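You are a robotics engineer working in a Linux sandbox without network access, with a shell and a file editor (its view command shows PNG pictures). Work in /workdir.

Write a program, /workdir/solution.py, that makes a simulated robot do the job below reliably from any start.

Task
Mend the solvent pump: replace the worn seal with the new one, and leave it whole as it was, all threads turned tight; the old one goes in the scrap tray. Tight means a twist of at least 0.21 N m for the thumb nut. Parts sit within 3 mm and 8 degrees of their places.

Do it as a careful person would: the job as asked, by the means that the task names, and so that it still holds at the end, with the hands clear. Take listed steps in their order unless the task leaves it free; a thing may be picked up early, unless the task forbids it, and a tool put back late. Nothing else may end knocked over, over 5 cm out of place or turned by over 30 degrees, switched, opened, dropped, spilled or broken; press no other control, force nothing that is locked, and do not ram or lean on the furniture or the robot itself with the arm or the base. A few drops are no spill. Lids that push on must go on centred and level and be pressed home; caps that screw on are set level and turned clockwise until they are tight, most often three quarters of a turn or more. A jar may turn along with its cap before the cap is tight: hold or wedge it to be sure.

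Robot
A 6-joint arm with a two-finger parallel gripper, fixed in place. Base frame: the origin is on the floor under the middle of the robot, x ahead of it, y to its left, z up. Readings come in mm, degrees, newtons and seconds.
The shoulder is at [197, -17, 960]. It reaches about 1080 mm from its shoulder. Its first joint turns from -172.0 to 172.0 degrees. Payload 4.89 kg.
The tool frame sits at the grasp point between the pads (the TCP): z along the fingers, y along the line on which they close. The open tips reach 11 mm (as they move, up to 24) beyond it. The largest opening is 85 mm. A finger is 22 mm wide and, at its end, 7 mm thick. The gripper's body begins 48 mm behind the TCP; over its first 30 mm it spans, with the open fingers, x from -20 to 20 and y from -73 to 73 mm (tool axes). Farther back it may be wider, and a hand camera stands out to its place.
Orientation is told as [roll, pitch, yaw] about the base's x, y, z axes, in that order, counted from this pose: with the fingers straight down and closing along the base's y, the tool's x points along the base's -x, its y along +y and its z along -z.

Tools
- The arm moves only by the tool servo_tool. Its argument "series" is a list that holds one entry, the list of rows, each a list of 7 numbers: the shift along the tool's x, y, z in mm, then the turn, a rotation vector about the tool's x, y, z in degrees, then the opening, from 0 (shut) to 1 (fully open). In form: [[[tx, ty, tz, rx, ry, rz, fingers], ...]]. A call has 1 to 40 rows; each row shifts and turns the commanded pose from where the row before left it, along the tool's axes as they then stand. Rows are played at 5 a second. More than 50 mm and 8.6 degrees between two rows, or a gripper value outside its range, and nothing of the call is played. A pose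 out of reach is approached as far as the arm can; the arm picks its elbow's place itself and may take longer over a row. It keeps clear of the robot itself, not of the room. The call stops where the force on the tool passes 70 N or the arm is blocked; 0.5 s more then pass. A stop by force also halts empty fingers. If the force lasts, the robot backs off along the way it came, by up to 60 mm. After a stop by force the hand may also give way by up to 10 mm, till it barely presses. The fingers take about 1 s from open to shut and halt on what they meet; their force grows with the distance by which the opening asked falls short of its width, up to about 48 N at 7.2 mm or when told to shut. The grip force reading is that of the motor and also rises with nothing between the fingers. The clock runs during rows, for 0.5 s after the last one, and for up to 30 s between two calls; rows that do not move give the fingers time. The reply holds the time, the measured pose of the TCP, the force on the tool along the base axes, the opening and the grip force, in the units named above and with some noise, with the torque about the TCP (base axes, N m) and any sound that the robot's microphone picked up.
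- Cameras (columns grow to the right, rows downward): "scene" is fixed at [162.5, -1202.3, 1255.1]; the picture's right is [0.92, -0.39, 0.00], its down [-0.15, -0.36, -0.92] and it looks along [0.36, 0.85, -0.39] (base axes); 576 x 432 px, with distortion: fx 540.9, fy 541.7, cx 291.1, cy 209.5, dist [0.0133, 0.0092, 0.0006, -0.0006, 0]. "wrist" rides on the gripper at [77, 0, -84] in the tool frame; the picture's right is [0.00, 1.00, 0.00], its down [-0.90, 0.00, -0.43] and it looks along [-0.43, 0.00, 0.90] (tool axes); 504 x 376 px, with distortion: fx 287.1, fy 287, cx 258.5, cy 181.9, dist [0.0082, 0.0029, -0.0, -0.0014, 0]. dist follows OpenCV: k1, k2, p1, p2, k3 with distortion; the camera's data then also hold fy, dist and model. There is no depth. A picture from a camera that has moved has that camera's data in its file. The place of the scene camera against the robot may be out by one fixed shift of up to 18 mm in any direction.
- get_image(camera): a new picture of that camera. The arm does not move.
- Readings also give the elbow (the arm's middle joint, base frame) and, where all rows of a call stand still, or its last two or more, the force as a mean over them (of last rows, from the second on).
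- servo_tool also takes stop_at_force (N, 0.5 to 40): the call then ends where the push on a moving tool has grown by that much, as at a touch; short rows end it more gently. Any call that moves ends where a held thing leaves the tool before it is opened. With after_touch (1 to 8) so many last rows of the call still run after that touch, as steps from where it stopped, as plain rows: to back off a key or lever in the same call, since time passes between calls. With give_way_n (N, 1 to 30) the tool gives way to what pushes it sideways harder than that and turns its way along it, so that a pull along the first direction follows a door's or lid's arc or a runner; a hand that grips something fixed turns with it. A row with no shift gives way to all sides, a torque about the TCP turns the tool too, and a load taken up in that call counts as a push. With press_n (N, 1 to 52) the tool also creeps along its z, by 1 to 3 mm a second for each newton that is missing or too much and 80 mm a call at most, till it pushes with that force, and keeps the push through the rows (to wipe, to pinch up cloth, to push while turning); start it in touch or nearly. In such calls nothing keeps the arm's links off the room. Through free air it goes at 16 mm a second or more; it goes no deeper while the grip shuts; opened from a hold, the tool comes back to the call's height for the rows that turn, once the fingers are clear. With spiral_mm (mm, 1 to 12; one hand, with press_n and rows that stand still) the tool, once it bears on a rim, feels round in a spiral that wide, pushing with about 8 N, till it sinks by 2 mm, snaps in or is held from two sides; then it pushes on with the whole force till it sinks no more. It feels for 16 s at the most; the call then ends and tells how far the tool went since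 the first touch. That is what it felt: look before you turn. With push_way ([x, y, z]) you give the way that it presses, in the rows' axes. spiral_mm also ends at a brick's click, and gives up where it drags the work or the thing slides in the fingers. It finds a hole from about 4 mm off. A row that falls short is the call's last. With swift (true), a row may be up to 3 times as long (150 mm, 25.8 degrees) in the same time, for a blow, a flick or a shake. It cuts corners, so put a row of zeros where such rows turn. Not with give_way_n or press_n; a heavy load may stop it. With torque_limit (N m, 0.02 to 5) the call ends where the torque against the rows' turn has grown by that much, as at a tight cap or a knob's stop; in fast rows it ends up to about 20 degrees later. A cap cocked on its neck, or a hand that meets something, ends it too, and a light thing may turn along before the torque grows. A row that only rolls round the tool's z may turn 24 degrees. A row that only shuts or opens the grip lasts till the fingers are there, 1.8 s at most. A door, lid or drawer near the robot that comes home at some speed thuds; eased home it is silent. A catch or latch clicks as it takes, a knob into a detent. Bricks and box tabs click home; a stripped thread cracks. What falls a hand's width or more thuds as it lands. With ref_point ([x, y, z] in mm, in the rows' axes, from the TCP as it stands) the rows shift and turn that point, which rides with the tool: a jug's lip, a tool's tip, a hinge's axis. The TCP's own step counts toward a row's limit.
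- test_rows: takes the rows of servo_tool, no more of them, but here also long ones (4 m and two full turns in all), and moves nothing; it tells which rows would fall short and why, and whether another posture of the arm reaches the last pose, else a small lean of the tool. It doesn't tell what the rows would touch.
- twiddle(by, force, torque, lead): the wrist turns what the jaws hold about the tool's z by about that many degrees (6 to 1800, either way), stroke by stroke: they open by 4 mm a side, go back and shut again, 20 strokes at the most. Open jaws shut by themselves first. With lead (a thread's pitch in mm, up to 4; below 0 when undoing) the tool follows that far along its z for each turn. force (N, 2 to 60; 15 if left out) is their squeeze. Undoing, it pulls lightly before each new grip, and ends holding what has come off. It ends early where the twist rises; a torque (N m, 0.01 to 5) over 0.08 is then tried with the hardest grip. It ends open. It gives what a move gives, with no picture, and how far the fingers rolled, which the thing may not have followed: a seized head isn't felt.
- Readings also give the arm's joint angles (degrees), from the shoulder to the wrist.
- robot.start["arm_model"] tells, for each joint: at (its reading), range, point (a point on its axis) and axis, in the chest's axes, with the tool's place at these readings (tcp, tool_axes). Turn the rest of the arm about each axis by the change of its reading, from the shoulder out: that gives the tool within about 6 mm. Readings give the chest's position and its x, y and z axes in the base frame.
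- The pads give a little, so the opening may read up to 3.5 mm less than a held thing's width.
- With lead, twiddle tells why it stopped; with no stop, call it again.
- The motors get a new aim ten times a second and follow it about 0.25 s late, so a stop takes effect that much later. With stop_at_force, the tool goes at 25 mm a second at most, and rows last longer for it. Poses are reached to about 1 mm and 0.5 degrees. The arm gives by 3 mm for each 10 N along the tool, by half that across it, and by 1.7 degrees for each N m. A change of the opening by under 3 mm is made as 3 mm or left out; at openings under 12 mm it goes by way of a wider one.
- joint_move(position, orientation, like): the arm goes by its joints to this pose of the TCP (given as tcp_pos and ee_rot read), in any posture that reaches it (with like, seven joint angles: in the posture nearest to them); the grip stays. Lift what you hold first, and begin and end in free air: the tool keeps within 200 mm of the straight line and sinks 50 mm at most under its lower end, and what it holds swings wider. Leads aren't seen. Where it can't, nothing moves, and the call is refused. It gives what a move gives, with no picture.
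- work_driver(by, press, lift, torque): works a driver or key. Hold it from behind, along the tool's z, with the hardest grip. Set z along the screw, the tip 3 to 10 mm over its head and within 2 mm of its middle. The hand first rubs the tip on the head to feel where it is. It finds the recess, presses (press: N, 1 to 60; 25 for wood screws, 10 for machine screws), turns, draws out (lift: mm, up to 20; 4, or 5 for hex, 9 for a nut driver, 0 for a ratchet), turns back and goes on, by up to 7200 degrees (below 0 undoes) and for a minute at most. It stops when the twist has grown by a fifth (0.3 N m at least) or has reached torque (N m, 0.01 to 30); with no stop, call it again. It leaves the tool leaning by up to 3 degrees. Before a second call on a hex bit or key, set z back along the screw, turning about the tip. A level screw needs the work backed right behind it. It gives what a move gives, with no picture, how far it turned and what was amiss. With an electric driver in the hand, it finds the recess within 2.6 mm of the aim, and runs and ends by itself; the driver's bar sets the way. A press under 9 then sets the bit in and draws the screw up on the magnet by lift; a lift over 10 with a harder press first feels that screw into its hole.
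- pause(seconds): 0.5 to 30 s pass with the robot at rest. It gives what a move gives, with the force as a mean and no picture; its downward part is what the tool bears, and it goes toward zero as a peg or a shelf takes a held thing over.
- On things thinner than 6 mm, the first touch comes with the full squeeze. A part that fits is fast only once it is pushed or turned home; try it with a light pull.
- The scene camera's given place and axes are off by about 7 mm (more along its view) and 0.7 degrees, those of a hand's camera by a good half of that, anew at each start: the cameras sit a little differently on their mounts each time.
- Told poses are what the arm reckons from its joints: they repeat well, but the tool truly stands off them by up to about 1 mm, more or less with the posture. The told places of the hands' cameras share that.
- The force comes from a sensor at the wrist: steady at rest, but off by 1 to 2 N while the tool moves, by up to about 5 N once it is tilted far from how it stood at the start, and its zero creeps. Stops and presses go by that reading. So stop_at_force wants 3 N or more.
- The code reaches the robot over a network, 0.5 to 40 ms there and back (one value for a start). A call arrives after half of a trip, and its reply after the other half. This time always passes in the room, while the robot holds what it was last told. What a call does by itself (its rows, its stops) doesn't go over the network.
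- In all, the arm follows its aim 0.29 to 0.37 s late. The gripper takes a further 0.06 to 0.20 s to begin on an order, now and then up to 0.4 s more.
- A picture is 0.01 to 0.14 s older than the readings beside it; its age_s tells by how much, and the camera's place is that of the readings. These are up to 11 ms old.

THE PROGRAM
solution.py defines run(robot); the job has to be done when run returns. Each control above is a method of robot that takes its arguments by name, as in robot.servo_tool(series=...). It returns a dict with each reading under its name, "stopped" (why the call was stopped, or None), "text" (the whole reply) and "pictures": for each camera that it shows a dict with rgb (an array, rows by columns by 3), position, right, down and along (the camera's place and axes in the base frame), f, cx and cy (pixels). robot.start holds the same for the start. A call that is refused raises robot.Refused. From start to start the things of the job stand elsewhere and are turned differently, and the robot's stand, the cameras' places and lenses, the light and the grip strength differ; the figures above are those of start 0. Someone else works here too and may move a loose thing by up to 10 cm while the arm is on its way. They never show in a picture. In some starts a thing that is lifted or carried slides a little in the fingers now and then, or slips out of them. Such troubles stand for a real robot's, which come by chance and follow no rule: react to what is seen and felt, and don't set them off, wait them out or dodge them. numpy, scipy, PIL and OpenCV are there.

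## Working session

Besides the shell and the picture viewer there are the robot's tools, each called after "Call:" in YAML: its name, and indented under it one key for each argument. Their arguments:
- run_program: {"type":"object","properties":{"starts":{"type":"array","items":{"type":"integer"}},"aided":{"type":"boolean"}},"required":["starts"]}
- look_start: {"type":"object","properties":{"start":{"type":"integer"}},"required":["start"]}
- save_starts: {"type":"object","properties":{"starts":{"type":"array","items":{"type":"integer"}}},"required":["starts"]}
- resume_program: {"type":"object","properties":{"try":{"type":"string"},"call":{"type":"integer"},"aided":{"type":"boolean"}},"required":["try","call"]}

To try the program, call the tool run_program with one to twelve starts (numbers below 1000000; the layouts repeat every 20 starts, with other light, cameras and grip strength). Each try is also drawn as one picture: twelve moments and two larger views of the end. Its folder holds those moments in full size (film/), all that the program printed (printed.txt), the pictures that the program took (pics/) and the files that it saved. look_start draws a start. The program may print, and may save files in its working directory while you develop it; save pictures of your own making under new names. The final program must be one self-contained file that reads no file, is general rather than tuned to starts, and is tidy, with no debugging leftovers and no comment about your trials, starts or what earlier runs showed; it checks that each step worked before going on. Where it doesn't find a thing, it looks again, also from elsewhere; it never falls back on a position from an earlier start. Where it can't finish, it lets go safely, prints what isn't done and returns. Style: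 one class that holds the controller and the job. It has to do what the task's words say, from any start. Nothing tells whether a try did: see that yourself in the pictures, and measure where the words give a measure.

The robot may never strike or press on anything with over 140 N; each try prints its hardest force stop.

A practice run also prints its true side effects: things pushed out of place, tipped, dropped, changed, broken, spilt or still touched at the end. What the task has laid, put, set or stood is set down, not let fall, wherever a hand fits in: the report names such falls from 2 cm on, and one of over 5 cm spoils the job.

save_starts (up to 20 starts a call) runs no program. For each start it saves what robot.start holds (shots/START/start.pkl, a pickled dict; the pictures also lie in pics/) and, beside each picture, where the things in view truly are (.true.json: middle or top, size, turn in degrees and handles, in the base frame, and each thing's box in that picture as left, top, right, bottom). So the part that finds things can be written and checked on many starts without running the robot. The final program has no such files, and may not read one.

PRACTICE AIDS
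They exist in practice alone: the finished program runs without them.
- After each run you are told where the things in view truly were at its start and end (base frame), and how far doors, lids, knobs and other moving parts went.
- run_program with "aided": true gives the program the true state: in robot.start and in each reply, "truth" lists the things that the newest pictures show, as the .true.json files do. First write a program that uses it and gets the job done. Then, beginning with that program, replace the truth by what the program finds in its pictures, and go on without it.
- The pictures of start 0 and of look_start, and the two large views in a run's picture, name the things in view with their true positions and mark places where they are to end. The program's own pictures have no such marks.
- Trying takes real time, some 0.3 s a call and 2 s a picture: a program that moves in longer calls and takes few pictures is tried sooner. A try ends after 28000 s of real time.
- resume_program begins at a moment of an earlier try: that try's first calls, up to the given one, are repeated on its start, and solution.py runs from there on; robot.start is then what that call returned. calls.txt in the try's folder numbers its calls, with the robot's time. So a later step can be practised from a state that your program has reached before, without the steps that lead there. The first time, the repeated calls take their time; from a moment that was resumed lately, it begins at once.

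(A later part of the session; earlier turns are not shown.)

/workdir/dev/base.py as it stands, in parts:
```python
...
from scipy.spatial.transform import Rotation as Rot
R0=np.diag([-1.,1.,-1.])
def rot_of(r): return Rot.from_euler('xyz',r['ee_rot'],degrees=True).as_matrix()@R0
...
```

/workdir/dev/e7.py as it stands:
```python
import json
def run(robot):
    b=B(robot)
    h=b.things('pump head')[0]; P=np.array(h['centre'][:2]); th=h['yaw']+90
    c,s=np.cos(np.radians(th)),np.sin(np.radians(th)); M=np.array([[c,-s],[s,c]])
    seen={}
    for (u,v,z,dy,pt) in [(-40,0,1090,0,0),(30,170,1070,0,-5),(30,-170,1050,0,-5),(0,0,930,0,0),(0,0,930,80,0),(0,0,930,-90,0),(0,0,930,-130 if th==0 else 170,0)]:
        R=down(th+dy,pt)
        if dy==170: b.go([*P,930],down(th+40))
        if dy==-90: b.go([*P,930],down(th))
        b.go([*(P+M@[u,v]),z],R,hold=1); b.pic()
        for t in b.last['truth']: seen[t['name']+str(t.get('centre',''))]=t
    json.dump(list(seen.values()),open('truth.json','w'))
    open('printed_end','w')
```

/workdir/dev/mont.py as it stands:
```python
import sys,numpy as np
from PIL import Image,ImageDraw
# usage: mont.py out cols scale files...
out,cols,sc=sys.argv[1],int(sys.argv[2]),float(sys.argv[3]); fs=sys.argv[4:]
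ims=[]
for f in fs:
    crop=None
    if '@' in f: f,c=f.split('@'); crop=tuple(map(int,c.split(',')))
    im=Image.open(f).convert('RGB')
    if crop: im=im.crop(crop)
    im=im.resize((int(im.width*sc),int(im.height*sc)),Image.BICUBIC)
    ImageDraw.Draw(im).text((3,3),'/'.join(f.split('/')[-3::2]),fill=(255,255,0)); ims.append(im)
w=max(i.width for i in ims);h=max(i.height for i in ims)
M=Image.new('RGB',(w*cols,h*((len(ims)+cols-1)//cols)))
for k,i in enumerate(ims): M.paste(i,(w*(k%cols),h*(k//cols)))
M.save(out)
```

Call:
run_program:
  starts: [0,1,2,3,4,5,6,7,8,9]
  aided: true

```text
start 0: the program ran to its end; ended at 20 s after 15 calls; force stops 0; side effects: none; picture: runs/009_start0/film.png
truly, at the start (base frame, mm): new seal middle [492.0, -202.0, 746.0], turned -154.0 degrees; pump head middle [515.0, -400.0, 831.0], turned -90.0 degrees; clamp bar middle [515.0, -400.0, 846.0], turned -90.0 degrees; thumb nut middle [515.0, -353.0, 860.0], turned -90.0 degrees; thumb nut middle [515.0, -447.0, 860.0], turned -90.0 degrees; scrap top [624.0, -678.0, 744.0], turned -101.0 degrees
truly, at the end (base frame, mm): new seal middle [492.0, -202.0, 746.0], turned -154.0 degrees; pump head middle [515.0, -400.0, 831.0], turned -90.0 degrees; clamp bar middle [515.0, -400.0, 846.0], turned -90.0 degrees; thumb nut middle [515.0, -353.0, 860.0], turned -90.0 degrees; thumb nut middle [515.0, -447.0, 860.0], turned -90.0 degrees; scrap top [624.0, -678.0, 744.0], turned -101.0 degrees; pump leaflet middle [771.0, -374.0, 873.0], turned -95.0 degrees; scrap tray middle [624.0, -678.0, 752.0], turned -101.0 degrees
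go t 2.8 p [474.8, -399.8, 1089.3] e [-0.2  0.2 -0.7] rot [0.0, 0.1, 0.0] F [-0.2, -0.7, -0.3] T [0.11, -0.02, 0.02] gap 85.0 gf 0.0  
go t 4.6 p [545.3, -229.7, 1070.2] e [0.3 0.3 0.2] rot [0.0, -4.8, -0.1] F [-0.1, -0.2, 0.0] T [0.0, -0.02, 0.0] gap 85.0 gf 0.1  
go t 7.3 p [544.5, -570.3, 1049.5] e [-0.5 -0.3 -0.5] rot [0.1, -4.8, -0.1] F [-0.1, 0.2, -0.3] T [-0.04, -0.02, -0.02] gap 85.0 gf 0.1  
go t 9.3 p [514.4, -399.9, 929.8] e [-0.6  0.1 -0.2] rot [-0.1, 0.1, -0.2] F [-0.1, -0.1, -0.1] T [0.02, 0.0, 0.01] gap 85.0 gf 0.0  
go t 12.1 p [514.4, -399.9, 930.0] e [-0.6  0.1 -0. ] rot [0.1, 0.0, 80.0] F [-0.6, -0.3, 0.7] T [0.05, -0.08, -0.02] gap 85.0 gf 0.1  
go t 14.7 p [514.3, -399.7, 929.9] e [-0.7  0.3 -0.1] rot [0.0, 0.0, -0.2] F [0.3, -0.3, -0.5] T [0.05, 0.04, 0.01] gap 85.0 gf 0.0  
go t 17.9 p [514.3, -399.6, 929.9] e [-0.7  0.4 -0.1] rot [-0.2, 0.0, -90.1] F [0.1, 0.1, 0.4] T [-0.01, 0.01, 0.01] gap 85.0 gf 0.0  
go t 20.0 p [514.4, -399.6, 930.0] e [-0.6  0.4 -0. ] rot [-0.2, 0.0, -130.0] F [0.3, -0.1, 0.5] T [0.03, 0.05, 0.0] gap 85.0 gf 0.0

start 1: the program ran to its end; ended at 21 s after 15 calls; force stops 0; side effects: none; picture: runs/009_start1/film.png
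truly, at the start (base frame, mm): new seal middle [614.0, -218.0, 746.0], turned 68.0 degrees; pump head middle [515.0, -350.0, 831.0], turned -90.0 degrees; clamp bar middle [515.0, -350.0, 846.0], turned -90.0 degrees; thumb nut middle [515.0, -303.0, 860.0], turned -90.0 degrees; thumb nut middle [515.0, -397.0, 860.0], turned -90.0 degrees; scrap top [593.0, -647.0, 744.0], turned -94.0 degrees
truly, at the end (base frame, mm): new seal middle [614.0, -218.0, 746.0], turned 68.0 degrees; pump head middle [515.0, -350.0, 831.0], turned -90.0 degrees; clamp bar middle [515.0, -350.0, 846.0], turned -90.0 degrees; thumb nut middle [515.0, -303.0, 860.0], turned -90.0 degrees; thumb nut middle [515.0, -397.0, 860.0], turned -90.0 degrees; scrap top [593.0, -647.0, 744.0], turned -94.0 degrees; pump leaflet middle [788.0, -312.0, 873.0], turned -99.0 degrees; scrap tray middle [593.0, -647.0, 752.0], turned -94.0 degrees
go t 3.4 p [475.2, -349.7, 1089.6] e [ 0.2  0.3 -0.4] rot [0.1, 0.0, 0.0] F [0.3, -0.2, -0.4] T [0.04, 0.05, -0.01] gap 85.1 gf 0.1  
go t 5.3 p [545.3, -179.3, 1070.2] e [0.3 0.7 0.2] rot [0.1, -4.8, -0.1] F [-0.1, -0.1, 0.0] T [0.01, -0.02, 0.0] gap 85.1 gf 0.0  
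go t 7.9 p [545.2, -519.3, 1049.9] e [ 0.2  0.7 -0.1] rot [0.1, -5.0, 0.0] F [0.3, 0.7, 0.2] T [-0.08, 0.04, -0.02] gap 85.1 gf 0.0  
go t 10.0 p [514.9, -349.7, 930.0] e [-0.1  0.3  0. ] rot [-0.1, 0.0, 0.0] F [0.0, -0.3, 0.3] T [0.06, -0.02, 0.01] gap 85.1 gf 0.0  
go t 12.9 p [515.0, -349.8, 929.8] e [-0.   0.2 -0.2] rot [0.0, -0.1, 80.1] F [0.1, 0.1, 0.4] T [-0.01, 0.01, 0.0] gap 85.1 gf 0.0  
go t 15.5 p [514.8, -349.8, 929.7] e [-0.2  0.2 -0.3] rot [-0.1, 0.0, 0.1] F [-0.4, 0.0, 0.4] T [0.01, -0.07, 0.0] gap 85.1 gf 0.0  
go t 18.8 p [514.8, -350.0, 929.8] e [-0.2  0.  -0.2] rot [-0.3, 0.0, -90.0] F [0.3, -0.4, 0.4] T [0.05, 0.05, 0.01] gap 85.1 gf 0.0  
go t 20.8 p [514.9, -350.2, 929.8] e [-0.1 -0.2 -0.2] rot [-0.2, -0.1, -129.9] F [0.5, 0.0, -0.3] T [0.02, 0.07, 0.0] gap 85.1 gf 0.0

start 2: the program ran to its end; ended at 20 s after 15 calls; force stops 0; side effects: none; picture: runs/009_start2/film.png
truly, at the start (base frame, mm): new seal middle [447.0, -232.0, 746.0], turned -41.0 degrees; pump head middle [515.0, -450.0, 831.0], turned -90.0 degrees; clamp bar middle [515.0, -450.0, 846.0], turned -90.0 degrees; thumb nut middle [515.0, -403.0, 860.0], turned -90.0 degrees; thumb nut middle [515.0, -497.0, 860.0], turned -90.0 degrees; scrap top [738.0, -695.0, 744.0], turned -79.0 degrees
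truly, at the end (base frame, mm): new seal middle [447.0, -232.0, 746.0], turned -41.0 degrees; pump head middle [515.0, -450.0, 831.0], turned -90.0 degrees; clamp bar middle [515.0, -450.0, 846.0], turned -90.0 degrees; thumb nut middle [515.0, -403.0, 860.0], turned -90.0 degrees; thumb nut middle [515.0, -497.0, 860.0], turned -90.0 degrees; scrap top [738.0, -695.0, 744.0], turned -79.0 degrees; pump leaflet middle [759.0, -356.0, 873.0], turned -77.0 degrees; scrap tray middle [738.0, -695.0, 752.0], turned -79.0 degrees
go t 2.3 p [475.1, -449.6, 1089.6] e [ 0.1  0.4 -0.4] rot [0.0, 0.2, -0.1] F [-0.7, 0.8, 0.0] T [-0.1, -0.07, 0.0] gap 85.3 gf 0.0  
go t 4.3 p [545.3, -279.8, 1069.7] e [ 0.3  0.2 -0.3] rot [0.1, -5.0, -0.2] F [-0.7, 0.0, 0.1] T [0.01, -0.1, 0.01] gap 85.3 gf 0.1  
go t 7.0 p [545.0, -620.0, 1049.5] e [ 0.  -0.  -0.5] rot [0.2, -5.0, -0.2] F [-0.5, 0.5, 0.1] T [-0.06, -0.06, -0.02] gap 85.3 gf 0.1  
go t 9.3 p [515.0, -450.4, 929.9] e [ 0.  -0.4 -0.1] rot [0.2, -0.2, -0.2] F [-0.1, -0.4, 0.1] T [0.07, -0.01, 0.0] gap 85.3 gf 0.1  
go t 12.2 p [515.0, -450.5, 929.7] e [ 0.  -0.5 -0.3] rot [0.0, -0.1, 80.1] F [-0.4, -0.1, 0.1] T [0.05, -0.06, -0.02] gap 85.3 gf 0.1  
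go t 15.0 p [514.9, -450.5, 929.8] e [-0.1 -0.5 -0.2] rot [-0.1, -0.1, 0.0] F [-0.1, -0.1, 0.2] T [0.04, -0.01, 0.0] gap 85.3 gf 0.1  
go t 18.3 p [515.0, -450.2, 930.1] e [ 0.  -0.2  0.1] rot [-0.2, -0.1, -90.1] F [-0.3, 0.0, -0.2] T [-0.01, -0.05, 0.0] gap 85.3 gf 0.0  
go t 20.2 p [515.1, -450.3, 929.6] e [ 0.1 -0.3 -0.4] rot [-0.2, -0.1, -130.1] F [-0.2, 0.2, 0.0] T [-0.02, 0.0, -0.02] gap 85.3 gf 0.1

start 3: the program ran to its end; ended at 26 s after 16 calls; force stops 0; side effects: none; picture: runs/009_start3/film.png
truly, at the start (base frame, mm): new seal middle [204.0, 779.0, 746.0], turned 86.0 degrees; pump head middle [187.0, 682.0, 831.0], turned -45.0 degrees; clamp bar middle [187.0, 682.0, 846.0], turned -45.0 degrees; thumb nut middle [154.0, 716.0, 860.0], turned -45.0 degrees; thumb nut middle [220.0, 649.0, 860.0], turned -45.0 degrees; scrap top [374.0, 507.0, 744.0], turned -67.0 degrees; scrap tray middle [374.0, 507.0, 752.0], turned -67.0 degrees; steel tray middle [562.0, 336.0, 752.0], turned -45.0 degrees; muslin middle [673.0, 507.0, 766.0], its own corners [[651.0, 459.0, 741.0], [753.0, 429.0, 741.0], [658.0, 580.0, 772.0], [604.0, 617.0, 741.0]], 17% lying open
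truly, at the end (base frame, mm): new seal middle [204.0, 779.0, 746.0], turned 86.0 degrees; pump head middle [187.0, 682.0, 831.0], turned -45.0 degrees; clamp bar middle [187.0, 682.0, 846.0], turned -45.0 degrees; thumb nut middle [154.0, 716.0, 860.0], turned -45.0 degrees; thumb nut middle [220.0, 649.0, 860.0], turned -45.0 degrees; scrap top [374.0, 507.0, 744.0], turned -67.0 degrees; scrap tray middle [374.0, 507.0, 752.0], turned -67.0 degrees; pump leaflet middle [472.0, 903.0, 873.0], turned -64.0 degrees
go t 2.6 p [158.7, 653.3, 1090.0] e [-0.  -0.4 -0. ] rot [0.0, 0.0, 44.9] F [0.0, -0.2, 0.1] T [0.02, 0.0, 0.0] gap 85.1 gf 0.1  
go t 4.7 p [87.8, 823.0, 1070.6] e [-0.2 -0.4  0.6] rot [0.2, -4.9, 44.9] F [0.0, -0.3, -0.9] T [0.04, -0.02, 0.01] gap 85.1 gf 0.1  
go t 7.3 p [328.9, 582.7, 1050.7] e [ 0.5 -0.3  0.7] rot [0.0, -5.1, 45.0] F [-0.3, 0.2, -0.4] T [-0.04, -0.04, 0.0] gap 85.1 gf 0.0  
go t 9.3 p [187.1, 681.1, 930.0] e [ 0.1 -0.9  0. ] rot [0.0, -0.3, 44.8] F [0.1, -0.1, -0.4] T [0.02, 0.01, 0.02] gap 85.1 gf 0.1  
go t 12.2 p [187.5, 681.6, 930.3] e [ 0.5 -0.4  0.3] rot [0.0, 0.0, 125.1] F [0.7, 0.4, -0.1] T [-0.06, 0.09, 0.01] gap 85.1 gf 0.0  
go t 14.8 p [187.4, 681.6, 930.4] e [ 0.4 -0.4  0.4] rot [-0.1, -0.1, 44.8] F [0.1, 0.1, -0.2] T [-0.01, 0.02, 0.01] gap 85.1 gf 0.0  
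go t 18.0 p [187.6, 681.6, 930.1] e [ 0.6 -0.4  0.1] rot [-0.1, -0.1, -45.0] F [-0.2, 0.0, -0.1] T [-0.02, -0.03, 0.02] gap 85.1 gf 0.1  
go t 22.1 p [187.3, 681.3, 929.8] e [ 0.3 -0.7 -0.2] rot [0.0, -0.1, 85.2] F [-0.1, 0.3, -0.4] T [-0.04, -0.02, 0.02] gap 85.1 gf 0.0  
go t 26.3 p [187.3, 681.7, 930.3] e [ 0.3 -0.3  0.3] rot [0.1, -0.1, -144.9] F [0.1, 0.4, -0.1] T [-0.07, 0.0, 0.0] gap 85.1 gf 0.2

start 4: the program ran to its end; ended at 20 s after 15 calls; force stops 0; side effects: none; picture: runs/009_start4/film.png
truly, at the start (base frame, mm): new seal middle [688.0, -153.0, 746.0], turned 163.0 degrees; pump head middle [615.0, -250.0, 831.0], turned -90.0 degrees; clamp bar middle [615.0, -250.0, 846.0], turned -90.0 degrees; thumb nut middle [615.0, -203.0, 860.0], turned -90.0 degrees; thumb nut middle [615.0, -297.0, 860.0], turned -90.0 degrees; scrap top [617.0, -485.0, 744.0], turned -115.0 degrees
truly, at the end (base frame, mm): new seal middle [688.0, -153.0, 746.0], turned 163.0 degrees; pump head middle [615.0, -250.0, 831.0], turned -90.0 degrees; clamp bar middle [615.0, -250.0, 846.0], turned -90.0 degrees; thumb nut middle [615.0, -203.0, 860.0], turned -90.0 degrees; thumb nut middle [615.0, -297.0, 860.0], turned -90.0 degrees; scrap top [617.0, -485.0, 744.0], turned -115.0 degrees; scrap tray middle [617.0, -485.0, 752.0], turned -115.0 degrees; pump leaflet middle [983.0, -377.0, 873.0], turned -89.0 degrees
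go t 2.1 p [574.8, -250.0, 1089.0] e [-0.2  0.  -1. ] rot [0.0, 0.0, -0.1] F [-0.1, 0.2, 0.1] T [-0.03, -0.01, 0.0] gap 85.3 gf 0.0  
go t 4.0 p [644.9, -79.2, 1070.1] e [-0.1  0.8  0.1] rot [0.0, -4.8, 0.2] F [0.0, -0.4, -0.3] T [0.06, 0.0, 0.01] gap 85.3 gf 0.1  
go t 6.7 p [645.0, -420.1, 1049.8] e [-0.  -0.1 -0.2] rot [0.1, -4.7, 0.2] F [-0.3, 0.1, -0.3] T [-0.01, -0.03, -0.01] gap 85.3 gf 0.0  
go t 8.8 p [615.1, -250.3, 930.7] e [ 0.1 -0.3  0.7] rot [-0.1, 0.1, 0.2] F [-0.2, 0.1, 0.0] T [-0.02, -0.02, 0.01] gap 85.3 gf 0.1  
go t 11.7 p [615.2, -250.3, 930.7] e [ 0.2 -0.3  0.7] rot [0.1, 0.2, 80.1] F [-0.2, -0.3, 0.1] T [0.04, 0.0, 0.0] gap 85.3 gf 0.0  
go t 14.4 p [614.9, -249.8, 930.5] e [-0.1  0.2  0.5] rot [-0.1, 0.1, 0.0] F [0.5, 0.0, -0.4] T [-0.01, 0.08, 0.0] gap 85.3 gf 0.1  
go t 17.7 p [615.0, -249.9, 930.7] e [-0.   0.1  0.7] rot [-0.1, -0.1, -89.8] F [-0.1, 0.3, 0.2] T [-0.04, -0.01, 0.0] gap 85.3 gf 0.0  
go t 19.8 p [614.9, -249.9, 930.2] e [-0.1  0.1  0.2] rot [-0.1, -0.1, -129.9] F [0.2, 0.2, -0.2] T [-0.02, 0.04, 0.01] gap 85.3 gf 0.0

start 5: the program ran to its end; ended at 20 s after 15 calls; force stops 0; side effects: none; picture: runs/009_start5/film.png
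truly, at the start (base frame, mm): new seal middle [671.0, -41.0, 746.0], turned -129.0 degrees; pump head middle [465.0, -350.0, 831.0], turned -90.0 degrees; clamp bar middle [465.0, -350.0, 846.0], turned -90.0 degrees; thumb nut middle [465.0, -303.0, 860.0], turned -90.0 degrees; thumb nut middle [465.0, -397.0, 860.0], turned -90.0 degrees; scrap top [585.0, -592.0, 744.0], turned -110.0 degrees
truly, at the end (base frame, mm): new seal middle [671.0, -41.0, 746.0], turned -129.0 degrees; pump head middle [465.0, -350.0, 831.0], turned -90.0 degrees; clamp bar middle [465.0, -350.0, 846.0], turned -90.0 degrees; thumb nut middle [465.0, -303.0, 860.0], turned -90.0 degrees; thumb nut middle [465.0, -397.0, 860.0], turned -90.0 degrees; scrap top [585.0, -592.0, 744.0], turned -110.0 degrees; scrap tray middle [585.0, -592.0, 752.0], turned -110.0 degrees; pump leaflet middle [822.0, -445.0, 873.0], turned -92.0 degrees
go t 1.7 p [425.0, -349.9, 1090.5] e [-0.   0.1  0.5] rot [0.1, 0.1, 0.0] F [-0.6, 0.6, 0.1] T [-0.08, -0.08, 0.01] gap 85.2 gf 0.1  
go t 3.6 p [494.9, -179.6, 1070.8] e [-0.1  0.4  0.8] rot [-0.1, -5.1, -0.2] F [-0.2, -0.5, -1.1] T [0.07, -0.06, 0.01] gap 85.2 gf 0.1  
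go t 6.3 p [494.9, -520.4, 1050.2] e [-0.1 -0.4  0.2] rot [0.1, -5.2, -0.2] F [-0.1, -0.1, -0.3] T [0.0, -0.02, 0.01] gap 85.2 gf 0.1  
go t 8.4 p [464.8, -349.9, 930.6] e [-0.2  0.1  0.6] rot [0.2, 0.0, -0.2] F [0.0, -0.3, 0.3] T [0.04, -0.02, 0.01] gap 85.2 gf 0.1  
go t 11.4 p [465.0, -350.1, 930.7] e [-0.  -0.1  0.7] rot [0.0, -0.3, 79.8] F [0.1, -0.4, -0.1] T [0.06, 0.02, 0.0] gap 85.2 gf 0.1  
go t 14.1 p [465.1, -350.2, 930.3] e [ 0.1 -0.2  0.3] rot [-0.1, -0.1, -0.1] F [-0.9, -0.9, -0.5] T [0.14, -0.13, 0.0] gap 85.2 gf 0.1  
go t 17.4 p [465.2, -350.3, 930.5] e [ 0.2 -0.3  0.5] rot [0.0, -0.1, -90.1] F [-0.4, 0.3, -0.8] T [-0.04, -0.06, 0.0] gap 85.2 gf 0.0  
go t 19.5 p [465.2, -350.4, 930.6] e [ 0.2 -0.4  0.6] rot [-0.1, -0.2, -129.9] F [-0.2, -0.3, -0.1] T [0.05, -0.03, 0.01] gap 85.2 gf 0.0

start 6: the program ran to its end; ended at 19 s after 15 calls; force stops 0; side effects: none; picture: runs/009_start6/film.png
truly, at the start (base frame, mm): new seal middle [615.0, -161.0, 746.0], turned 149.0 degrees; pump head middle [515.0, -300.0, 831.0], turned -90.0 degrees; clamp bar middle [515.0, -300.0, 846.0], turned -90.0 degrees; thumb nut middle [515.0, -253.0, 860.0], turned -90.0 degrees; thumb nut middle [515.0, -347.0, 860.0], turned -90.0 degrees; scrap top [573.0, -487.0, 744.0], turned -81.0 degrees; pump leaflet middle [794.0, -267.0, 873.0], turned -88.0 degrees
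truly, at the end (base frame, mm): new seal middle [615.0, -161.0, 746.0], turned 149.0 degrees; pump head middle [515.0, -300.0, 831.0], turned -90.0 degrees; clamp bar middle [515.0, -300.0, 846.0], turned -90.0 degrees; thumb nut middle [515.0, -253.0, 860.0], turned -90.0 degrees; thumb nut middle [515.0, -347.0, 860.0], turned -90.0 degrees; scrap top [573.0, -487.0, 744.0], turned -81.0 degrees; scrap tray middle [573.0, -487.0, 752.0], turned -81.0 degrees; pump leaflet middle [794.0, -267.0, 873.0], turned -88.0 degrees
go t 1.4 p [475.2, -300.0, 1090.6] e [0.2 0.  0.6] rot [0.0, 0.0, 0.0] F [0.2, 0.6, 0.5] T [-0.08, 0.03, 0.02] gap 85.2 gf 0.0  
go t 3.3 p [544.7, -129.1, 1070.5] e [-0.3  0.9  0.5] rot [-0.1, -4.9, -0.1] F [0.4, 0.4, 0.3] T [-0.06, 0.06, 0.01] gap 85.2 gf 0.1  
go t 5.9 p [545.1, -469.8, 1050.2] e [0.1 0.2 0.2] rot [0.0, -4.9, -0.1] F [0.6, 0.8, 0.0] T [-0.13, 0.09, 0.0] gap 85.2 gf 0.0  
go t 8.0 p [514.5, -299.8, 930.5] e [-0.5  0.2  0.5] rot [0.0, -0.3, -0.1] F [0.1, 0.3, 0.6] T [-0.03, 0.01, 0.03] gap 85.2 gf 0.0  
go t 10.8 p [514.6, -300.1, 930.3] e [-0.4 -0.1  0.3] rot [0.0, 0.0, 80.2] F [-0.1, 0.3, 0.0] T [-0.03, -0.01, 0.02] gap 85.2 gf 0.0  
go t 13.5 p [514.5, -300.2, 930.4] e [-0.5 -0.2  0.4] rot [-0.1, 0.0, -0.2] F [0.4, 0.1, 0.3] T [-0.02, 0.04, 0.02] gap 85.2 gf 0.0  
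go t 16.7 p [514.4, -300.3, 930.4] e [-0.6 -0.3  0.4] rot [0.2, -0.2, -90.0] F [0.4, 0.5, 0.3] T [-0.07, 0.06, 0.0] gap 85.2 gf 0.1  
go t 18.8 p [514.6, -299.7, 930.5] e [-0.4  0.3  0.5] rot [0.1, 0.0, -130.2] F [0.4, 0.3, 0.7] T [-0.06, 0.05, 0.01] gap 85.2 gf 0.0

start 7: the program ran to its end; ended at 20 s after 15 calls; force stops 0; side effects: none; picture: runs/009_start7/film.png
truly, at the start (base frame, mm): new seal middle [771.0, -245.0, 746.0], turned 120.0 degrees; pump head middle [615.0, -300.0, 831.0], turned -90.0 degrees; clamp bar middle [615.0, -300.0, 846.0], turned -90.0 degrees; thumb nut middle [615.0, -253.0, 860.0], turned -90.0 degrees; thumb nut middle [615.0, -347.0, 860.0], turned -90.0 degrees
truly, at the end (base frame, mm): new seal middle [771.0, -245.0, 746.0], turned 120.0 degrees; pump head middle [615.0, -300.0, 831.0], turned -90.0 degrees; clamp bar middle [615.0, -300.0, 846.0], turned -90.0 degrees; thumb nut middle [615.0, -253.0, 860.0], turned -90.0 degrees; thumb nut middle [615.0, -347.0, 860.0], turned -90.0 degrees; scrap top [767.0, -477.0, 744.0], turned -103.0 degrees; scrap tray middle [767.0, -477.0, 752.0], turned -103.0 degrees; pump leaflet middle [964.0, -338.0, 873.0], turned -84.0 degrees
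go t 2.7 p [575.5, -300.3, 1090.0] e [ 0.5 -0.3 -0. ] rot [-0.1, -0.1, 0.0] F [0.3, 0.0, -0.5] T [0.0, 0.04, 0.0] gap 85.3 gf 0.1  
go t 4.5 p [645.4, -129.8, 1069.9] e [ 0.4  0.2 -0.1] rot [0.1, -4.9, -0.2] F [0.0, -0.4, 0.0] T [0.04, -0.02, 0.0] gap 85.3 gf 0.0  
go t 7.2 p [645.2, -470.4, 1049.9] e [ 0.2 -0.4 -0.1] rot [0.0, -5.0, -0.1] F [0.6, -0.1, 0.2] T [0.01, 0.09, 0.01] gap 85.3 gf 0.0  
go t 9.3 p [615.1, -300.2, 930.0] e [ 0.1 -0.2  0. ] rot [0.0, 0.1, -0.1] F [0.2, -0.4, 0.1] T [0.05, 0.04, 0.0] gap 85.3 gf 0.0  
go t 12.2 p [615.3, -300.2, 930.0] e [ 0.3 -0.2  0. ] rot [0.1, -0.1, 79.8] F [0.3, -0.6, 0.1] T [0.08, 0.03, 0.0] gap 85.3 gf 0.0  
go t 14.9 p [615.3, -300.1, 930.0] e [ 0.3 -0.1  0. ] rot [0.1, -0.2, 0.0] F [0.2, -0.7, 0.0] T [0.1, 0.05, 0.0] gap 85.3 gf 0.0  
go t 18.1 p [615.4, -300.3, 930.0] e [ 0.4 -0.3  0. ] rot [0.2, 0.0, -90.0] F [0.2, -0.6, -0.1] T [0.08, 0.02, 0.01] gap 85.3 gf 0.1  
go t 20.2 p [615.5, -300.3, 929.9] e [ 0.5 -0.3 -0.1] rot [0.3, 0.1, -129.9] F [0.0, -0.2, -0.1] T [0.02, 0.0, 0.01] gap 85.3 gf 0.0

start 8: the program ran to its end; ended at 20 s after 15 calls; force stops 0; side effects: none; picture: runs/009_start8/film.png
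truly, at the start (base frame, mm): new seal middle [686.0, -67.0, 746.0], turned -109.0 degrees; pump head middle [565.0, -350.0, 831.0], turned -90.0 degrees; clamp bar middle [565.0, -350.0, 846.0], turned -90.0 degrees; thumb nut middle [565.0, -303.0, 860.0], turned -90.0 degrees; thumb nut middle [565.0, -397.0, 860.0], turned -90.0 degrees; scrap top [621.0, -590.0, 744.0], turned -123.0 degrees
truly, at the end (base frame, mm): new seal middle [686.0, -67.0, 746.0], turned -109.0 degrees; pump head middle [565.0, -350.0, 831.0], turned -90.0 degrees; clamp bar middle [565.0, -350.0, 846.0], turned -90.0 degrees; thumb nut middle [565.0, -303.0, 860.0], turned -90.0 degrees; thumb nut middle [565.0, -397.0, 860.0], turned -90.0 degrees; scrap top [621.0, -590.0, 744.0], turned -123.0 degrees; scrap tray middle [621.0, -590.0, 752.0], turned -123.0 degrees; pump leaflet middle [937.0, -435.0, 873.0], turned -102.0 degrees
go t 2.1 p [524.8, -349.4, 1090.1] e [-0.2  0.6  0.1] rot [0.1, 0.0, -0.1] F [-0.9, 0.0, -0.1] T [0.01, -0.1, 0.0] gap 85.2 gf 0.0  
go t 4.0 p [594.6, -179.7, 1070.1] e [-0.4  0.3  0.1] rot [-0.2, -4.9, -0.1] F [-1.3, -0.1, 0.2] T [0.03, -0.16, 0.0] gap 85.2 gf 0.1  
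go t 6.7 p [594.9, -519.9, 1049.6] e [-0.1  0.1 -0.4] rot [-0.1, -4.9, -0.1] F [-1.1, 0.3, 0.1] T [-0.01, -0.14, 0.0] gap 85.2 gf 0.1  
go t 8.7 p [564.6, -349.5, 930.1] e [-0.4  0.5  0.1] rot [0.0, 0.0, -0.1] F [-0.7, -0.5, 0.8] T [0.09, -0.08, 0.01] gap 85.2 gf 0.0  
go t 11.6 p [564.6, -349.8, 930.0] e [-0.4  0.2  0. ] rot [0.1, -0.1, 79.8] F [-0.1, 0.1, 0.4] T [-0.01, 0.0, 0.0] gap 85.2 gf 0.1  
go t 14.3 p [564.5, -349.8, 930.1] e [-0.5  0.2  0.1] rot [0.0, -0.1, -0.2] F [-0.6, 0.2, 0.3] T [-0.02, -0.07, -0.01] gap 85.2 gf 0.0  
go t 17.6 p [564.5, -349.9, 930.2] e [-0.5  0.1  0.2] rot [-0.1, -0.1, -89.9] F [0.1, 0.9, 0.9] T [-0.11, 0.0, 0.0] gap 85.2 gf 0.0  
go t 19.7 p [564.5, -350.0, 930.2] e [-0.5  0.   0.2] rot [-0.1, -0.1, -130.0] F [-0.5, 0.4, 0.7] T [-0.07, -0.07, -0.02] gap 85.2 gf 0.0

start 9: the program ran to its end; ended at 21 s after 15 calls; force stops 0; side effects: none; picture: runs/009_start9/film.png
truly, at the start (base frame, mm): new seal middle [577.0, -284.0, 746.0], turned 5.0 degrees; pump head middle [615.0, -400.0, 831.0], turned -90.0 degrees; clamp bar middle [615.0, -400.0, 846.0], turned -90.0 degrees; thumb nut middle [615.0, -353.0, 860.0], turned -90.0 degrees; thumb nut middle [615.0, -447.0, 860.0], turned -90.0 degrees; scrap top [690.0, -600.0, 744.0], turned -123.0 degrees
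truly, at the end (base frame, mm): new seal middle [577.0, -284.0, 746.0], turned 5.0 degrees; pump head middle [615.0, -400.0, 831.0], turned -90.0 degrees; clamp bar middle [615.0, -400.0, 846.0], turned -90.0 degrees; thumb nut middle [615.0, -353.0, 860.0], turned -90.0 degrees; thumb nut middle [615.0, -447.0, 860.0], turned -90.0 degrees; scrap top [690.0, -600.0, 744.0], turned -123.0 degrees; scrap tray middle [690.0, -600.0, 752.0], turned -123.0 degrees; pump leaflet middle [941.0, -391.0, 873.0], turned -82.0 degrees
go t 3.1 p [575.4, -400.2, 1089.4] e [ 0.4 -0.2 -0.6] rot [0.0, 0.0, 0.0] F [0.6, -0.3, -0.2] T [0.04, 0.1, 0.0] gap 85.1 gf 0.0  
go t 5.1 p [645.1, -229.6, 1069.7] e [ 0.1  0.4 -0.3] rot [0.2, -4.9, -0.1] F [0.1, -1.1, -0.7] T [0.15, -0.02, 0.01] gap 85.1 gf 0.1  
go t 7.8 p [644.8, -570.1, 1049.5] e [-0.2 -0.1 -0.5] rot [0.3, -4.9, -0.1] F [0.2, 0.1, -1.1] T [-0.03, 0.01, -0.01] gap 85.1 gf 0.0  
go t 10.0 p [615.6, -399.9, 929.3] e [ 0.6  0.1 -0.7] rot [0.2, 0.0, -0.1] F [0.3, -2.1, -1.2] T [0.3, 0.03, 0.0] gap 85.1 gf 0.0  
go t 12.9 p [615.6, -400.0, 929.6] e [ 0.6  0.  -0.4] rot [0.1, -0.2, 80.1] F [0.4, -0.9, 0.0] T [0.13, 0.05, 0.0] gap 85.1 gf 0.1  
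go t 15.7 p [615.5, -399.9, 929.6] e [ 0.5  0.1 -0.4] rot [0.0, -0.2, 0.1] F [0.5, -0.7, -0.6] T [0.09, 0.06, 0.0] gap 85.1 gf 0.0  
go t 19.0 p [615.5, -399.8, 929.8] e [ 0.5  0.2 -0.2] rot [0.0, 0.1, -90.1] F [0.7, -0.9, -0.7] T [0.13, 0.08, 0.01] gap 85.1 gf 0.1  
go t 20.9 p [615.4, -399.8, 929.7] e [ 0.4  0.2 -0.3] rot [0.0, 0.1, -129.9] F [0.5, -0.7, -0.1] T [0.1, 0.07, -0.02] gap 85.1 gf 0.1
```

```bash
cd /workdir; ls runs; ls runs/009*
```

```text
002_start1
003_start0
004_start0
005_start0
006_start0
007_start0
008_start0
009_start0
009_start1
009_start2
009_start3
009_start4
009_start5
009_start6
009_start7
009_start8
009_start9
runs/009_start0:
calls.txt
film
film.png
pics
printed.txt
printed_end
solution.py
truth.json

runs/009_start1:
calls.txt
film
film.png
pics
printed.txt
printed_end
solution.py
truth.json

runs/009_start2:
calls.txt
film
film.png
pics
printed.txt
printed_end
solution.py
truth.json

runs/009_start3:
calls.txt
film
film.png
pics
printed.txt
printed_end
solution.py
truth.json

runs/009_start4:
calls.txt
film
film.png
pics
printed.txt
printed_end
solution.py
truth.json

runs/009_start5:
calls.txt
film
film.png
pics
printed.txt
printed_end
solution.py
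truth.json

runs/009_start6:
calls.txt
film
film.png
pics
printed.txt
printed_end
solution.py
truth.json

runs/009_start7:
calls.txt
film
film.png
pics
printed.txt
printed_end
solution.py
truth.json

runs/009_start8:
calls.txt
film
film.png
pics
printed.txt
printed_end
solution.py
truth.json

runs/009_start9:
calls.txt
film
film.png
pics
printed.txt
printed_end
solution.py
truth.json
```

```bash
cd /workdir
python3 - <<'E'
s=open('dev/base.py').read()
s=s.replace("R0=np.diag","_log=open('log.txt','w')\ndef print(*a): _log.write(' '.join(map(str,a))+'\\n'); _log.flush()\nR0=np.diag",1)
open('dev/base.py','w').write(s)
E
cat dev/base.py dev/e7.py > solution.py
```

```text
(no output)
```

Call:
run_program:
  starts: [10,11,12,13,14,15,16,17,18,19]
  aided: true

```text
start 10: the program ran to its end; ended at 20 s after 15 calls; force stops 0; side effects: none; picture: runs/010_start10/film.png
truly, at the start (base frame, mm): new seal middle [657.0, -81.0, 746.0], turned -84.0 degrees; pump head middle [565.0, -300.0, 831.0], turned -90.0 degrees; clamp bar middle [565.0, -300.0, 846.0], turned -90.0 degrees; thumb nut middle [565.0, -253.0, 860.0], turned -90.0 degrees; thumb nut middle [565.0, -347.0, 860.0], turned -90.0 degrees; scrap top [583.0, -542.0, 744.0], turned -102.0 degrees
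truly, at the end (base frame, mm): new seal middle [657.0, -81.0, 746.0], turned -84.0 degrees; pump head middle [565.0, -300.0, 831.0], turned -90.0 degrees; clamp bar middle [565.0, -300.0, 846.0], turned -90.0 degrees; thumb nut middle [565.0, -253.0, 860.0], turned -90.0 degrees; thumb nut middle [565.0, -347.0, 860.0], turned -90.0 degrees; scrap top [583.0, -542.0, 744.0], turned -102.0 degrees; scrap tray middle [583.0, -542.0, 752.0], turned -102.0 degrees; pump leaflet middle [879.0, -377.0, 873.0], turned -86.0 degrees

start 11: the program ran to its end; ended at 20 s after 15 calls; force stops 0; side effects: none; picture: runs/010_start11/film.png
truly, at the start (base frame, mm): new seal middle [511.0, -234.0, 746.0], turned 77.0 degrees; pump head middle [415.0, -300.0, 831.0], turned -90.0 degrees; clamp bar middle [415.0, -300.0, 846.0], turned -90.0 degrees; thumb nut middle [415.0, -253.0, 860.0], turned -90.0 degrees; thumb nut middle [415.0, -347.0, 860.0], turned -90.0 degrees; scrap top [522.0, -586.0, 744.0], turned -101.0 degrees
truly, at the end (base frame, mm): new seal middle [511.0, -234.0, 746.0], turned 77.0 degrees; pump head middle [415.0, -300.0, 831.0], turned -90.0 degrees; clamp bar middle [415.0, -300.0, 846.0], turned -90.0 degrees; thumb nut middle [415.0, -253.0, 860.0], turned -90.0 degrees; thumb nut middle [415.0, -347.0, 860.0], turned -90.0 degrees; scrap top [522.0, -586.0, 744.0], turned -101.0 degrees; scrap tray middle [522.0, -586.0, 752.0], turned -101.0 degrees; pump leaflet middle [773.0, -378.0, 873.0], turned -82.0 degrees

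start 12: the program ran to its end; ended at 19 s after 15 calls; force stops 0; side effects: none; picture: runs/010_start12/film.png
truly, at the start (base frame, mm): new seal middle [602.0, -287.0, 746.0], turned -74.0 degrees; pump head middle [565.0, -450.0, 831.0], turned -90.0 degrees; clamp bar middle [565.0, -450.0, 846.0], turned -90.0 degrees; thumb nut middle [565.0, -403.0, 860.0], turned -90.0 degrees; thumb nut middle [565.0, -497.0, 860.0], turned -90.0 degrees; scrap top [623.0, -594.0, 744.0], turned -121.0 degrees
truly, at the end (base frame, mm): new seal middle [602.0, -287.0, 746.0], turned -74.0 degrees; pump head middle [565.0, -450.0, 831.0], turned -90.0 degrees; clamp bar middle [565.0, -450.0, 846.0], turned -90.0 degrees; thumb nut middle [565.0, -403.0, 860.0], turned -90.0 degrees; thumb nut middle [565.0, -497.0, 860.0], turned -90.0 degrees; scrap top [623.0, -594.0, 744.0], turned -121.0 degrees; scrap tray middle [623.0, -594.0, 752.0], turned -121.0 degrees; pump leaflet middle [924.0, -508.0, 873.0], turned -103.0 degrees

start 13: the program ran to its end; ended at 19 s after 15 calls; force stops 0; side effects: none; picture: runs/010_start13/film.png
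truly, at the start (base frame, mm): new seal middle [780.0, -220.0, 746.0], turned 68.0 degrees; pump head middle [615.0, -350.0, 831.0], turned -90.0 degrees; clamp bar middle [615.0, -350.0, 846.0], turned -90.0 degrees; thumb nut middle [615.0, -303.0, 860.0], turned -90.0 degrees; thumb nut middle [615.0, -397.0, 860.0], turned -90.0 degrees; scrap top [649.0, -544.0, 744.0], turned -130.0 degrees; scrap tray middle [649.0, -544.0, 752.0], turned -130.0 degrees
truly, at the end (base frame, mm): new seal middle [780.0, -220.0, 746.0], turned 68.0 degrees; pump head middle [615.0, -350.0, 831.0], turned -90.0 degrees; clamp bar middle [615.0, -350.0, 846.0], turned -90.0 degrees; thumb nut middle [615.0, -303.0, 860.0], turned -90.0 degrees; thumb nut middle [615.0, -397.0, 860.0], turned -90.0 degrees; scrap top [649.0, -544.0, 744.0], turned -130.0 degrees; scrap tray middle [649.0, -544.0, 752.0], turned -130.0 degrees; pump leaflet middle [958.0, -432.0, 873.0], turned -75.0 degrees

start 14: the program ran to its end; ended at 19 s after 15 calls; force stops 0; side effects: none; picture: runs/010_start14/film.png
truly, at the start (base frame, mm): new seal middle [686.0, -196.0, 746.0], turned 172.0 degrees; pump head middle [565.0, -300.0, 831.0], turned -90.0 degrees; clamp bar middle [565.0, -300.0, 846.0], turned -90.0 degrees; thumb nut middle [565.0, -253.0, 860.0], turned -90.0 degrees; thumb nut middle [565.0, -347.0, 860.0], turned -90.0 degrees; scrap top [642.0, -495.0, 744.0], turned -113.0 degrees; pump leaflet middle [910.0, -320.0, 873.0], turned -104.0 degrees
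truly, at the end (base frame, mm): new seal middle [686.0, -196.0, 746.0], turned 172.0 degrees; pump head middle [565.0, -300.0, 831.0], turned -90.0 degrees; clamp bar middle [565.0, -300.0, 846.0], turned -90.0 degrees; thumb nut middle [565.0, -253.0, 860.0], turned -90.0 degrees; thumb nut middle [565.0, -347.0, 860.0], turned -90.0 degrees; scrap top [642.0, -495.0, 744.0], turned -113.0 degrees; scrap tray middle [642.0, -495.0, 752.0], turned -113.0 degrees; pump leaflet middle [910.0, -320.0, 873.0], turned -104.0 degrees

start 15: the program ran to its end; ended at 21 s after 15 calls; force stops 0; side effects: none; picture: runs/010_start15/film.png
truly, at the start (base frame, mm): new seal middle [619.0, -129.0, 746.0], turned -29.0 degrees; pump head middle [465.0, -250.0, 831.0], turned -90.0 degrees; clamp bar middle [465.0, -250.0, 846.0], turned -90.0 degrees; thumb nut middle [465.0, -203.0, 860.0], turned -90.0 degrees; thumb nut middle [465.0, -297.0, 860.0], turned -90.0 degrees; scrap top [549.0, -403.0, 744.0], turned -94.0 degrees
truly, at the end (base frame, mm): new seal middle [619.0, -129.0, 746.0], turned -29.0 degrees; pump head middle [465.0, -250.0, 831.0], turned -90.0 degrees; clamp bar middle [465.0, -250.0, 846.0], turned -90.0 degrees; thumb nut middle [465.0, -203.0, 860.0], turned -90.0 degrees; thumb nut middle [465.0, -297.0, 860.0], turned -90.0 degrees; scrap top [549.0, -403.0, 744.0], turned -94.0 degrees; scrap tray middle [549.0, -403.0, 752.0], turned -94.0 degrees; pump leaflet middle [778.0, -265.0, 873.0], turned -95.0 degrees

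start 16: the program ran to its end; ended at 20 s after 15 calls; force stops 0; side effects: none; picture: runs/010_start16/film.png
truly, at the start (base frame, mm): new seal middle [642.0, -126.0, 746.0], turned 100.0 degrees; pump head middle [615.0, -300.0, 831.0], turned -90.0 degrees; clamp bar middle [615.0, -300.0, 846.0], turned -90.0 degrees; thumb nut middle [615.0, -253.0, 860.0], turned -90.0 degrees; thumb nut middle [615.0, -347.0, 860.0], turned -90.0 degrees; scrap top [763.0, -549.0, 744.0], turned -123.0 degrees
truly, at the end (base frame, mm): new seal middle [642.0, -126.0, 746.0], turned 100.0 degrees; pump head middle [615.0, -300.0, 831.0], turned -90.0 degrees; clamp bar middle [615.0, -300.0, 846.0], turned -90.0 degrees; thumb nut middle [615.0, -253.0, 860.0], turned -90.0 degrees; thumb nut middle [615.0, -347.0, 860.0], turned -90.0 degrees; scrap top [763.0, -549.0, 744.0], turned -123.0 degrees; scrap tray middle [763.0, -549.0, 752.0], turned -123.0 degrees; pump leaflet middle [982.0, -415.0, 873.0], turned -90.0 degrees

start 17: the program ran to its end; ended at 19 s after 15 calls; force stops 0; side effects: none; picture: runs/010_start17/film.png
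truly, at the start (base frame, mm): new seal middle [546.0, -257.0, 746.0], turned 13.0 degrees; pump head middle [465.0, -400.0, 831.0], turned -90.0 degrees; clamp bar middle [465.0, -400.0, 846.0], turned -90.0 degrees; thumb nut middle [465.0, -353.0, 860.0], turned -90.0 degrees; thumb nut middle [465.0, -447.0, 860.0], turned -90.0 degrees; scrap top [600.0, -609.0, 744.0], turned -93.0 degrees
truly, at the end (base frame, mm): new seal middle [546.0, -257.0, 746.0], turned 13.0 degrees; pump head middle [465.0, -400.0, 831.0], turned -90.0 degrees; clamp bar middle [465.0, -400.0, 846.0], turned -90.0 degrees; thumb nut middle [465.0, -353.0, 860.0], turned -90.0 degrees; thumb nut middle [465.0, -447.0, 860.0], turned -90.0 degrees; scrap top [600.0, -609.0, 744.0], turned -93.0 degrees; scrap tray middle [600.0, -609.0, 752.0], turned -93.0 degrees; pump leaflet middle [803.0, -414.0, 873.0], turned -96.0 degrees

start 18: the program ran to its end; ended at 20 s after 15 calls; force stops 0; side effects: none; picture: runs/010_start18/film.png
truly, at the start (base frame, mm): new seal middle [572.0, -97.0, 746.0], turned 118.0 degrees; pump head middle [615.0, -400.0, 831.0], turned -90.0 degrees; clamp bar middle [615.0, -400.0, 846.0], turned -90.0 degrees; thumb nut middle [615.0, -353.0, 860.0], turned -90.0 degrees; thumb nut middle [615.0, -447.0, 860.0], turned -90.0 degrees
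truly, at the end (base frame, mm): new seal middle [572.0, -97.0, 746.0], turned 118.0 degrees; pump head middle [615.0, -400.0, 831.0], turned -90.0 degrees; clamp bar middle [615.0, -400.0, 846.0], turned -90.0 degrees; thumb nut middle [615.0, -353.0, 860.0], turned -90.0 degrees; thumb nut middle [615.0, -447.0, 860.0], turned -90.0 degrees; scrap tray middle [614.0, -600.0, 752.0], turned -79.0 degrees; pump leaflet middle [926.0, -368.0, 873.0], turned -93.0 degrees

start 19: the program ran to its end; ended at 20 s after 15 calls; force stops 0; side effects: none; picture: runs/010_start19/film.png
truly, at the start (base frame, mm): new seal middle [762.0, -43.0, 746.0], turned 63.0 degrees; pump head middle [515.0, -350.0, 831.0], turned -90.0 degrees; clamp bar middle [515.0, -350.0, 846.0], turned -90.0 degrees; thumb nut middle [515.0, -303.0, 860.0], turned -90.0 degrees; thumb nut middle [515.0, -397.0, 860.0], turned -90.0 degrees; scrap top [582.0, -535.0, 744.0], turned -86.0 degrees
truly, at the end (base frame, mm): new seal middle [762.0, -43.0, 746.0], turned 63.0 degrees; pump head middle [515.0, -350.0, 831.0], turned -90.0 degrees; clamp bar middle [515.0, -350.0, 846.0], turned -90.0 degrees; thumb nut middle [515.0, -303.0, 860.0], turned -90.0 degrees; thumb nut middle [515.0, -397.0, 860.0], turned -90.0 degrees; scrap top [582.0, -535.0, 744.0], turned -86.0 degrees; scrap tray middle [582.0, -535.0, 752.0], turned -86.0 degrees; pump leaflet middle [879.0, -394.0, 873.0], turned -77.0 degrees
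```

```bash
cd /workdir; python3 dev/mont.py /tmp/m.png 5 0.75 $(for i in 0 1 2 3 4 5 6 7 8 9; do ls runs/009_start$i/pics/*wrist.png | sed -n 2p; done; for i in 10 11 12 13 14 15 16 17 18 19; do ls runs/010_start$i/pics/*wrist.png | sed -n 2p; done)
```

```text
(no output)
```

View /tmp/m.png

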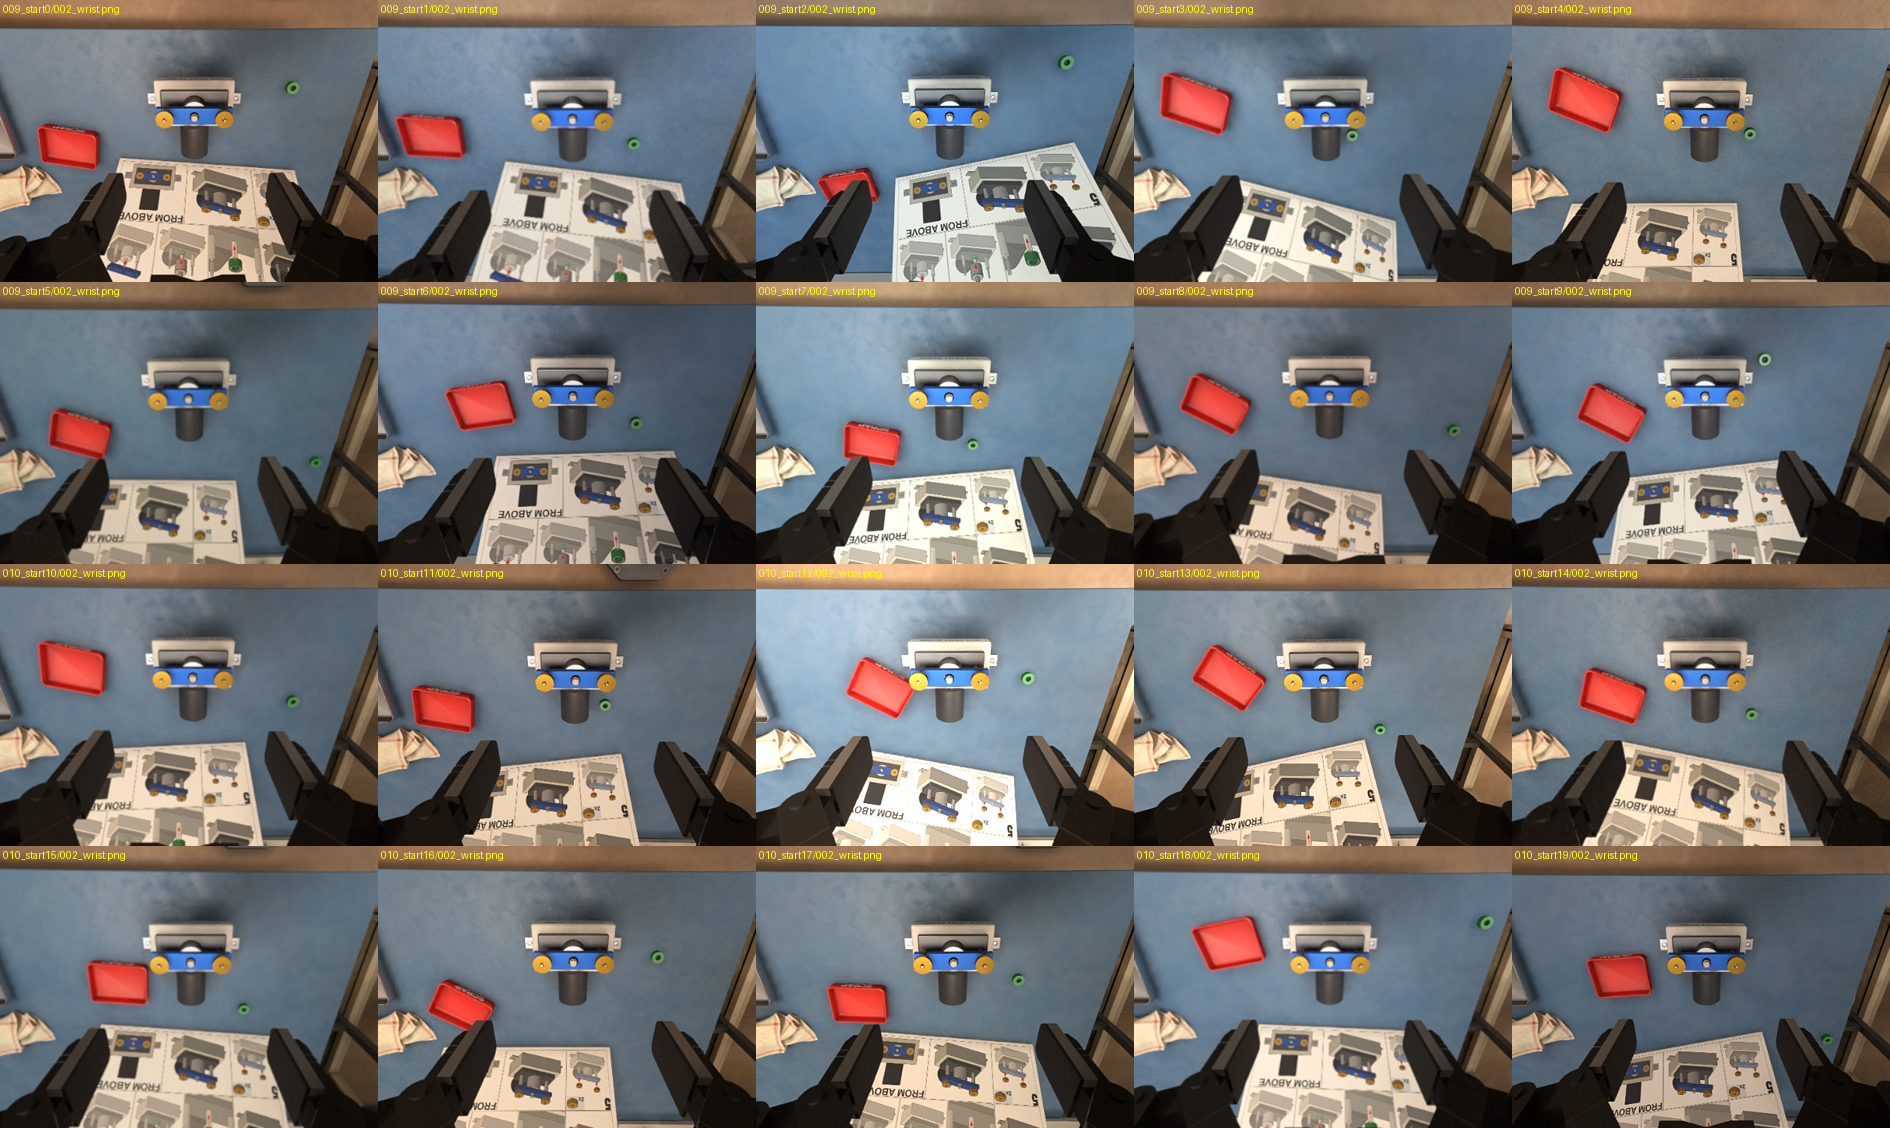

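```bash
cd /workdir; python3 dev/mont.py /tmp/m.png 4 1.3 $(for d in 009_start1 009_start3 009_start8 010_start12; do ls runs/$d/pics/*wrist.png | sed -n 5,8p | sed 's/$/@80,30,430,310/'; done)
```

```text
(no output)
```

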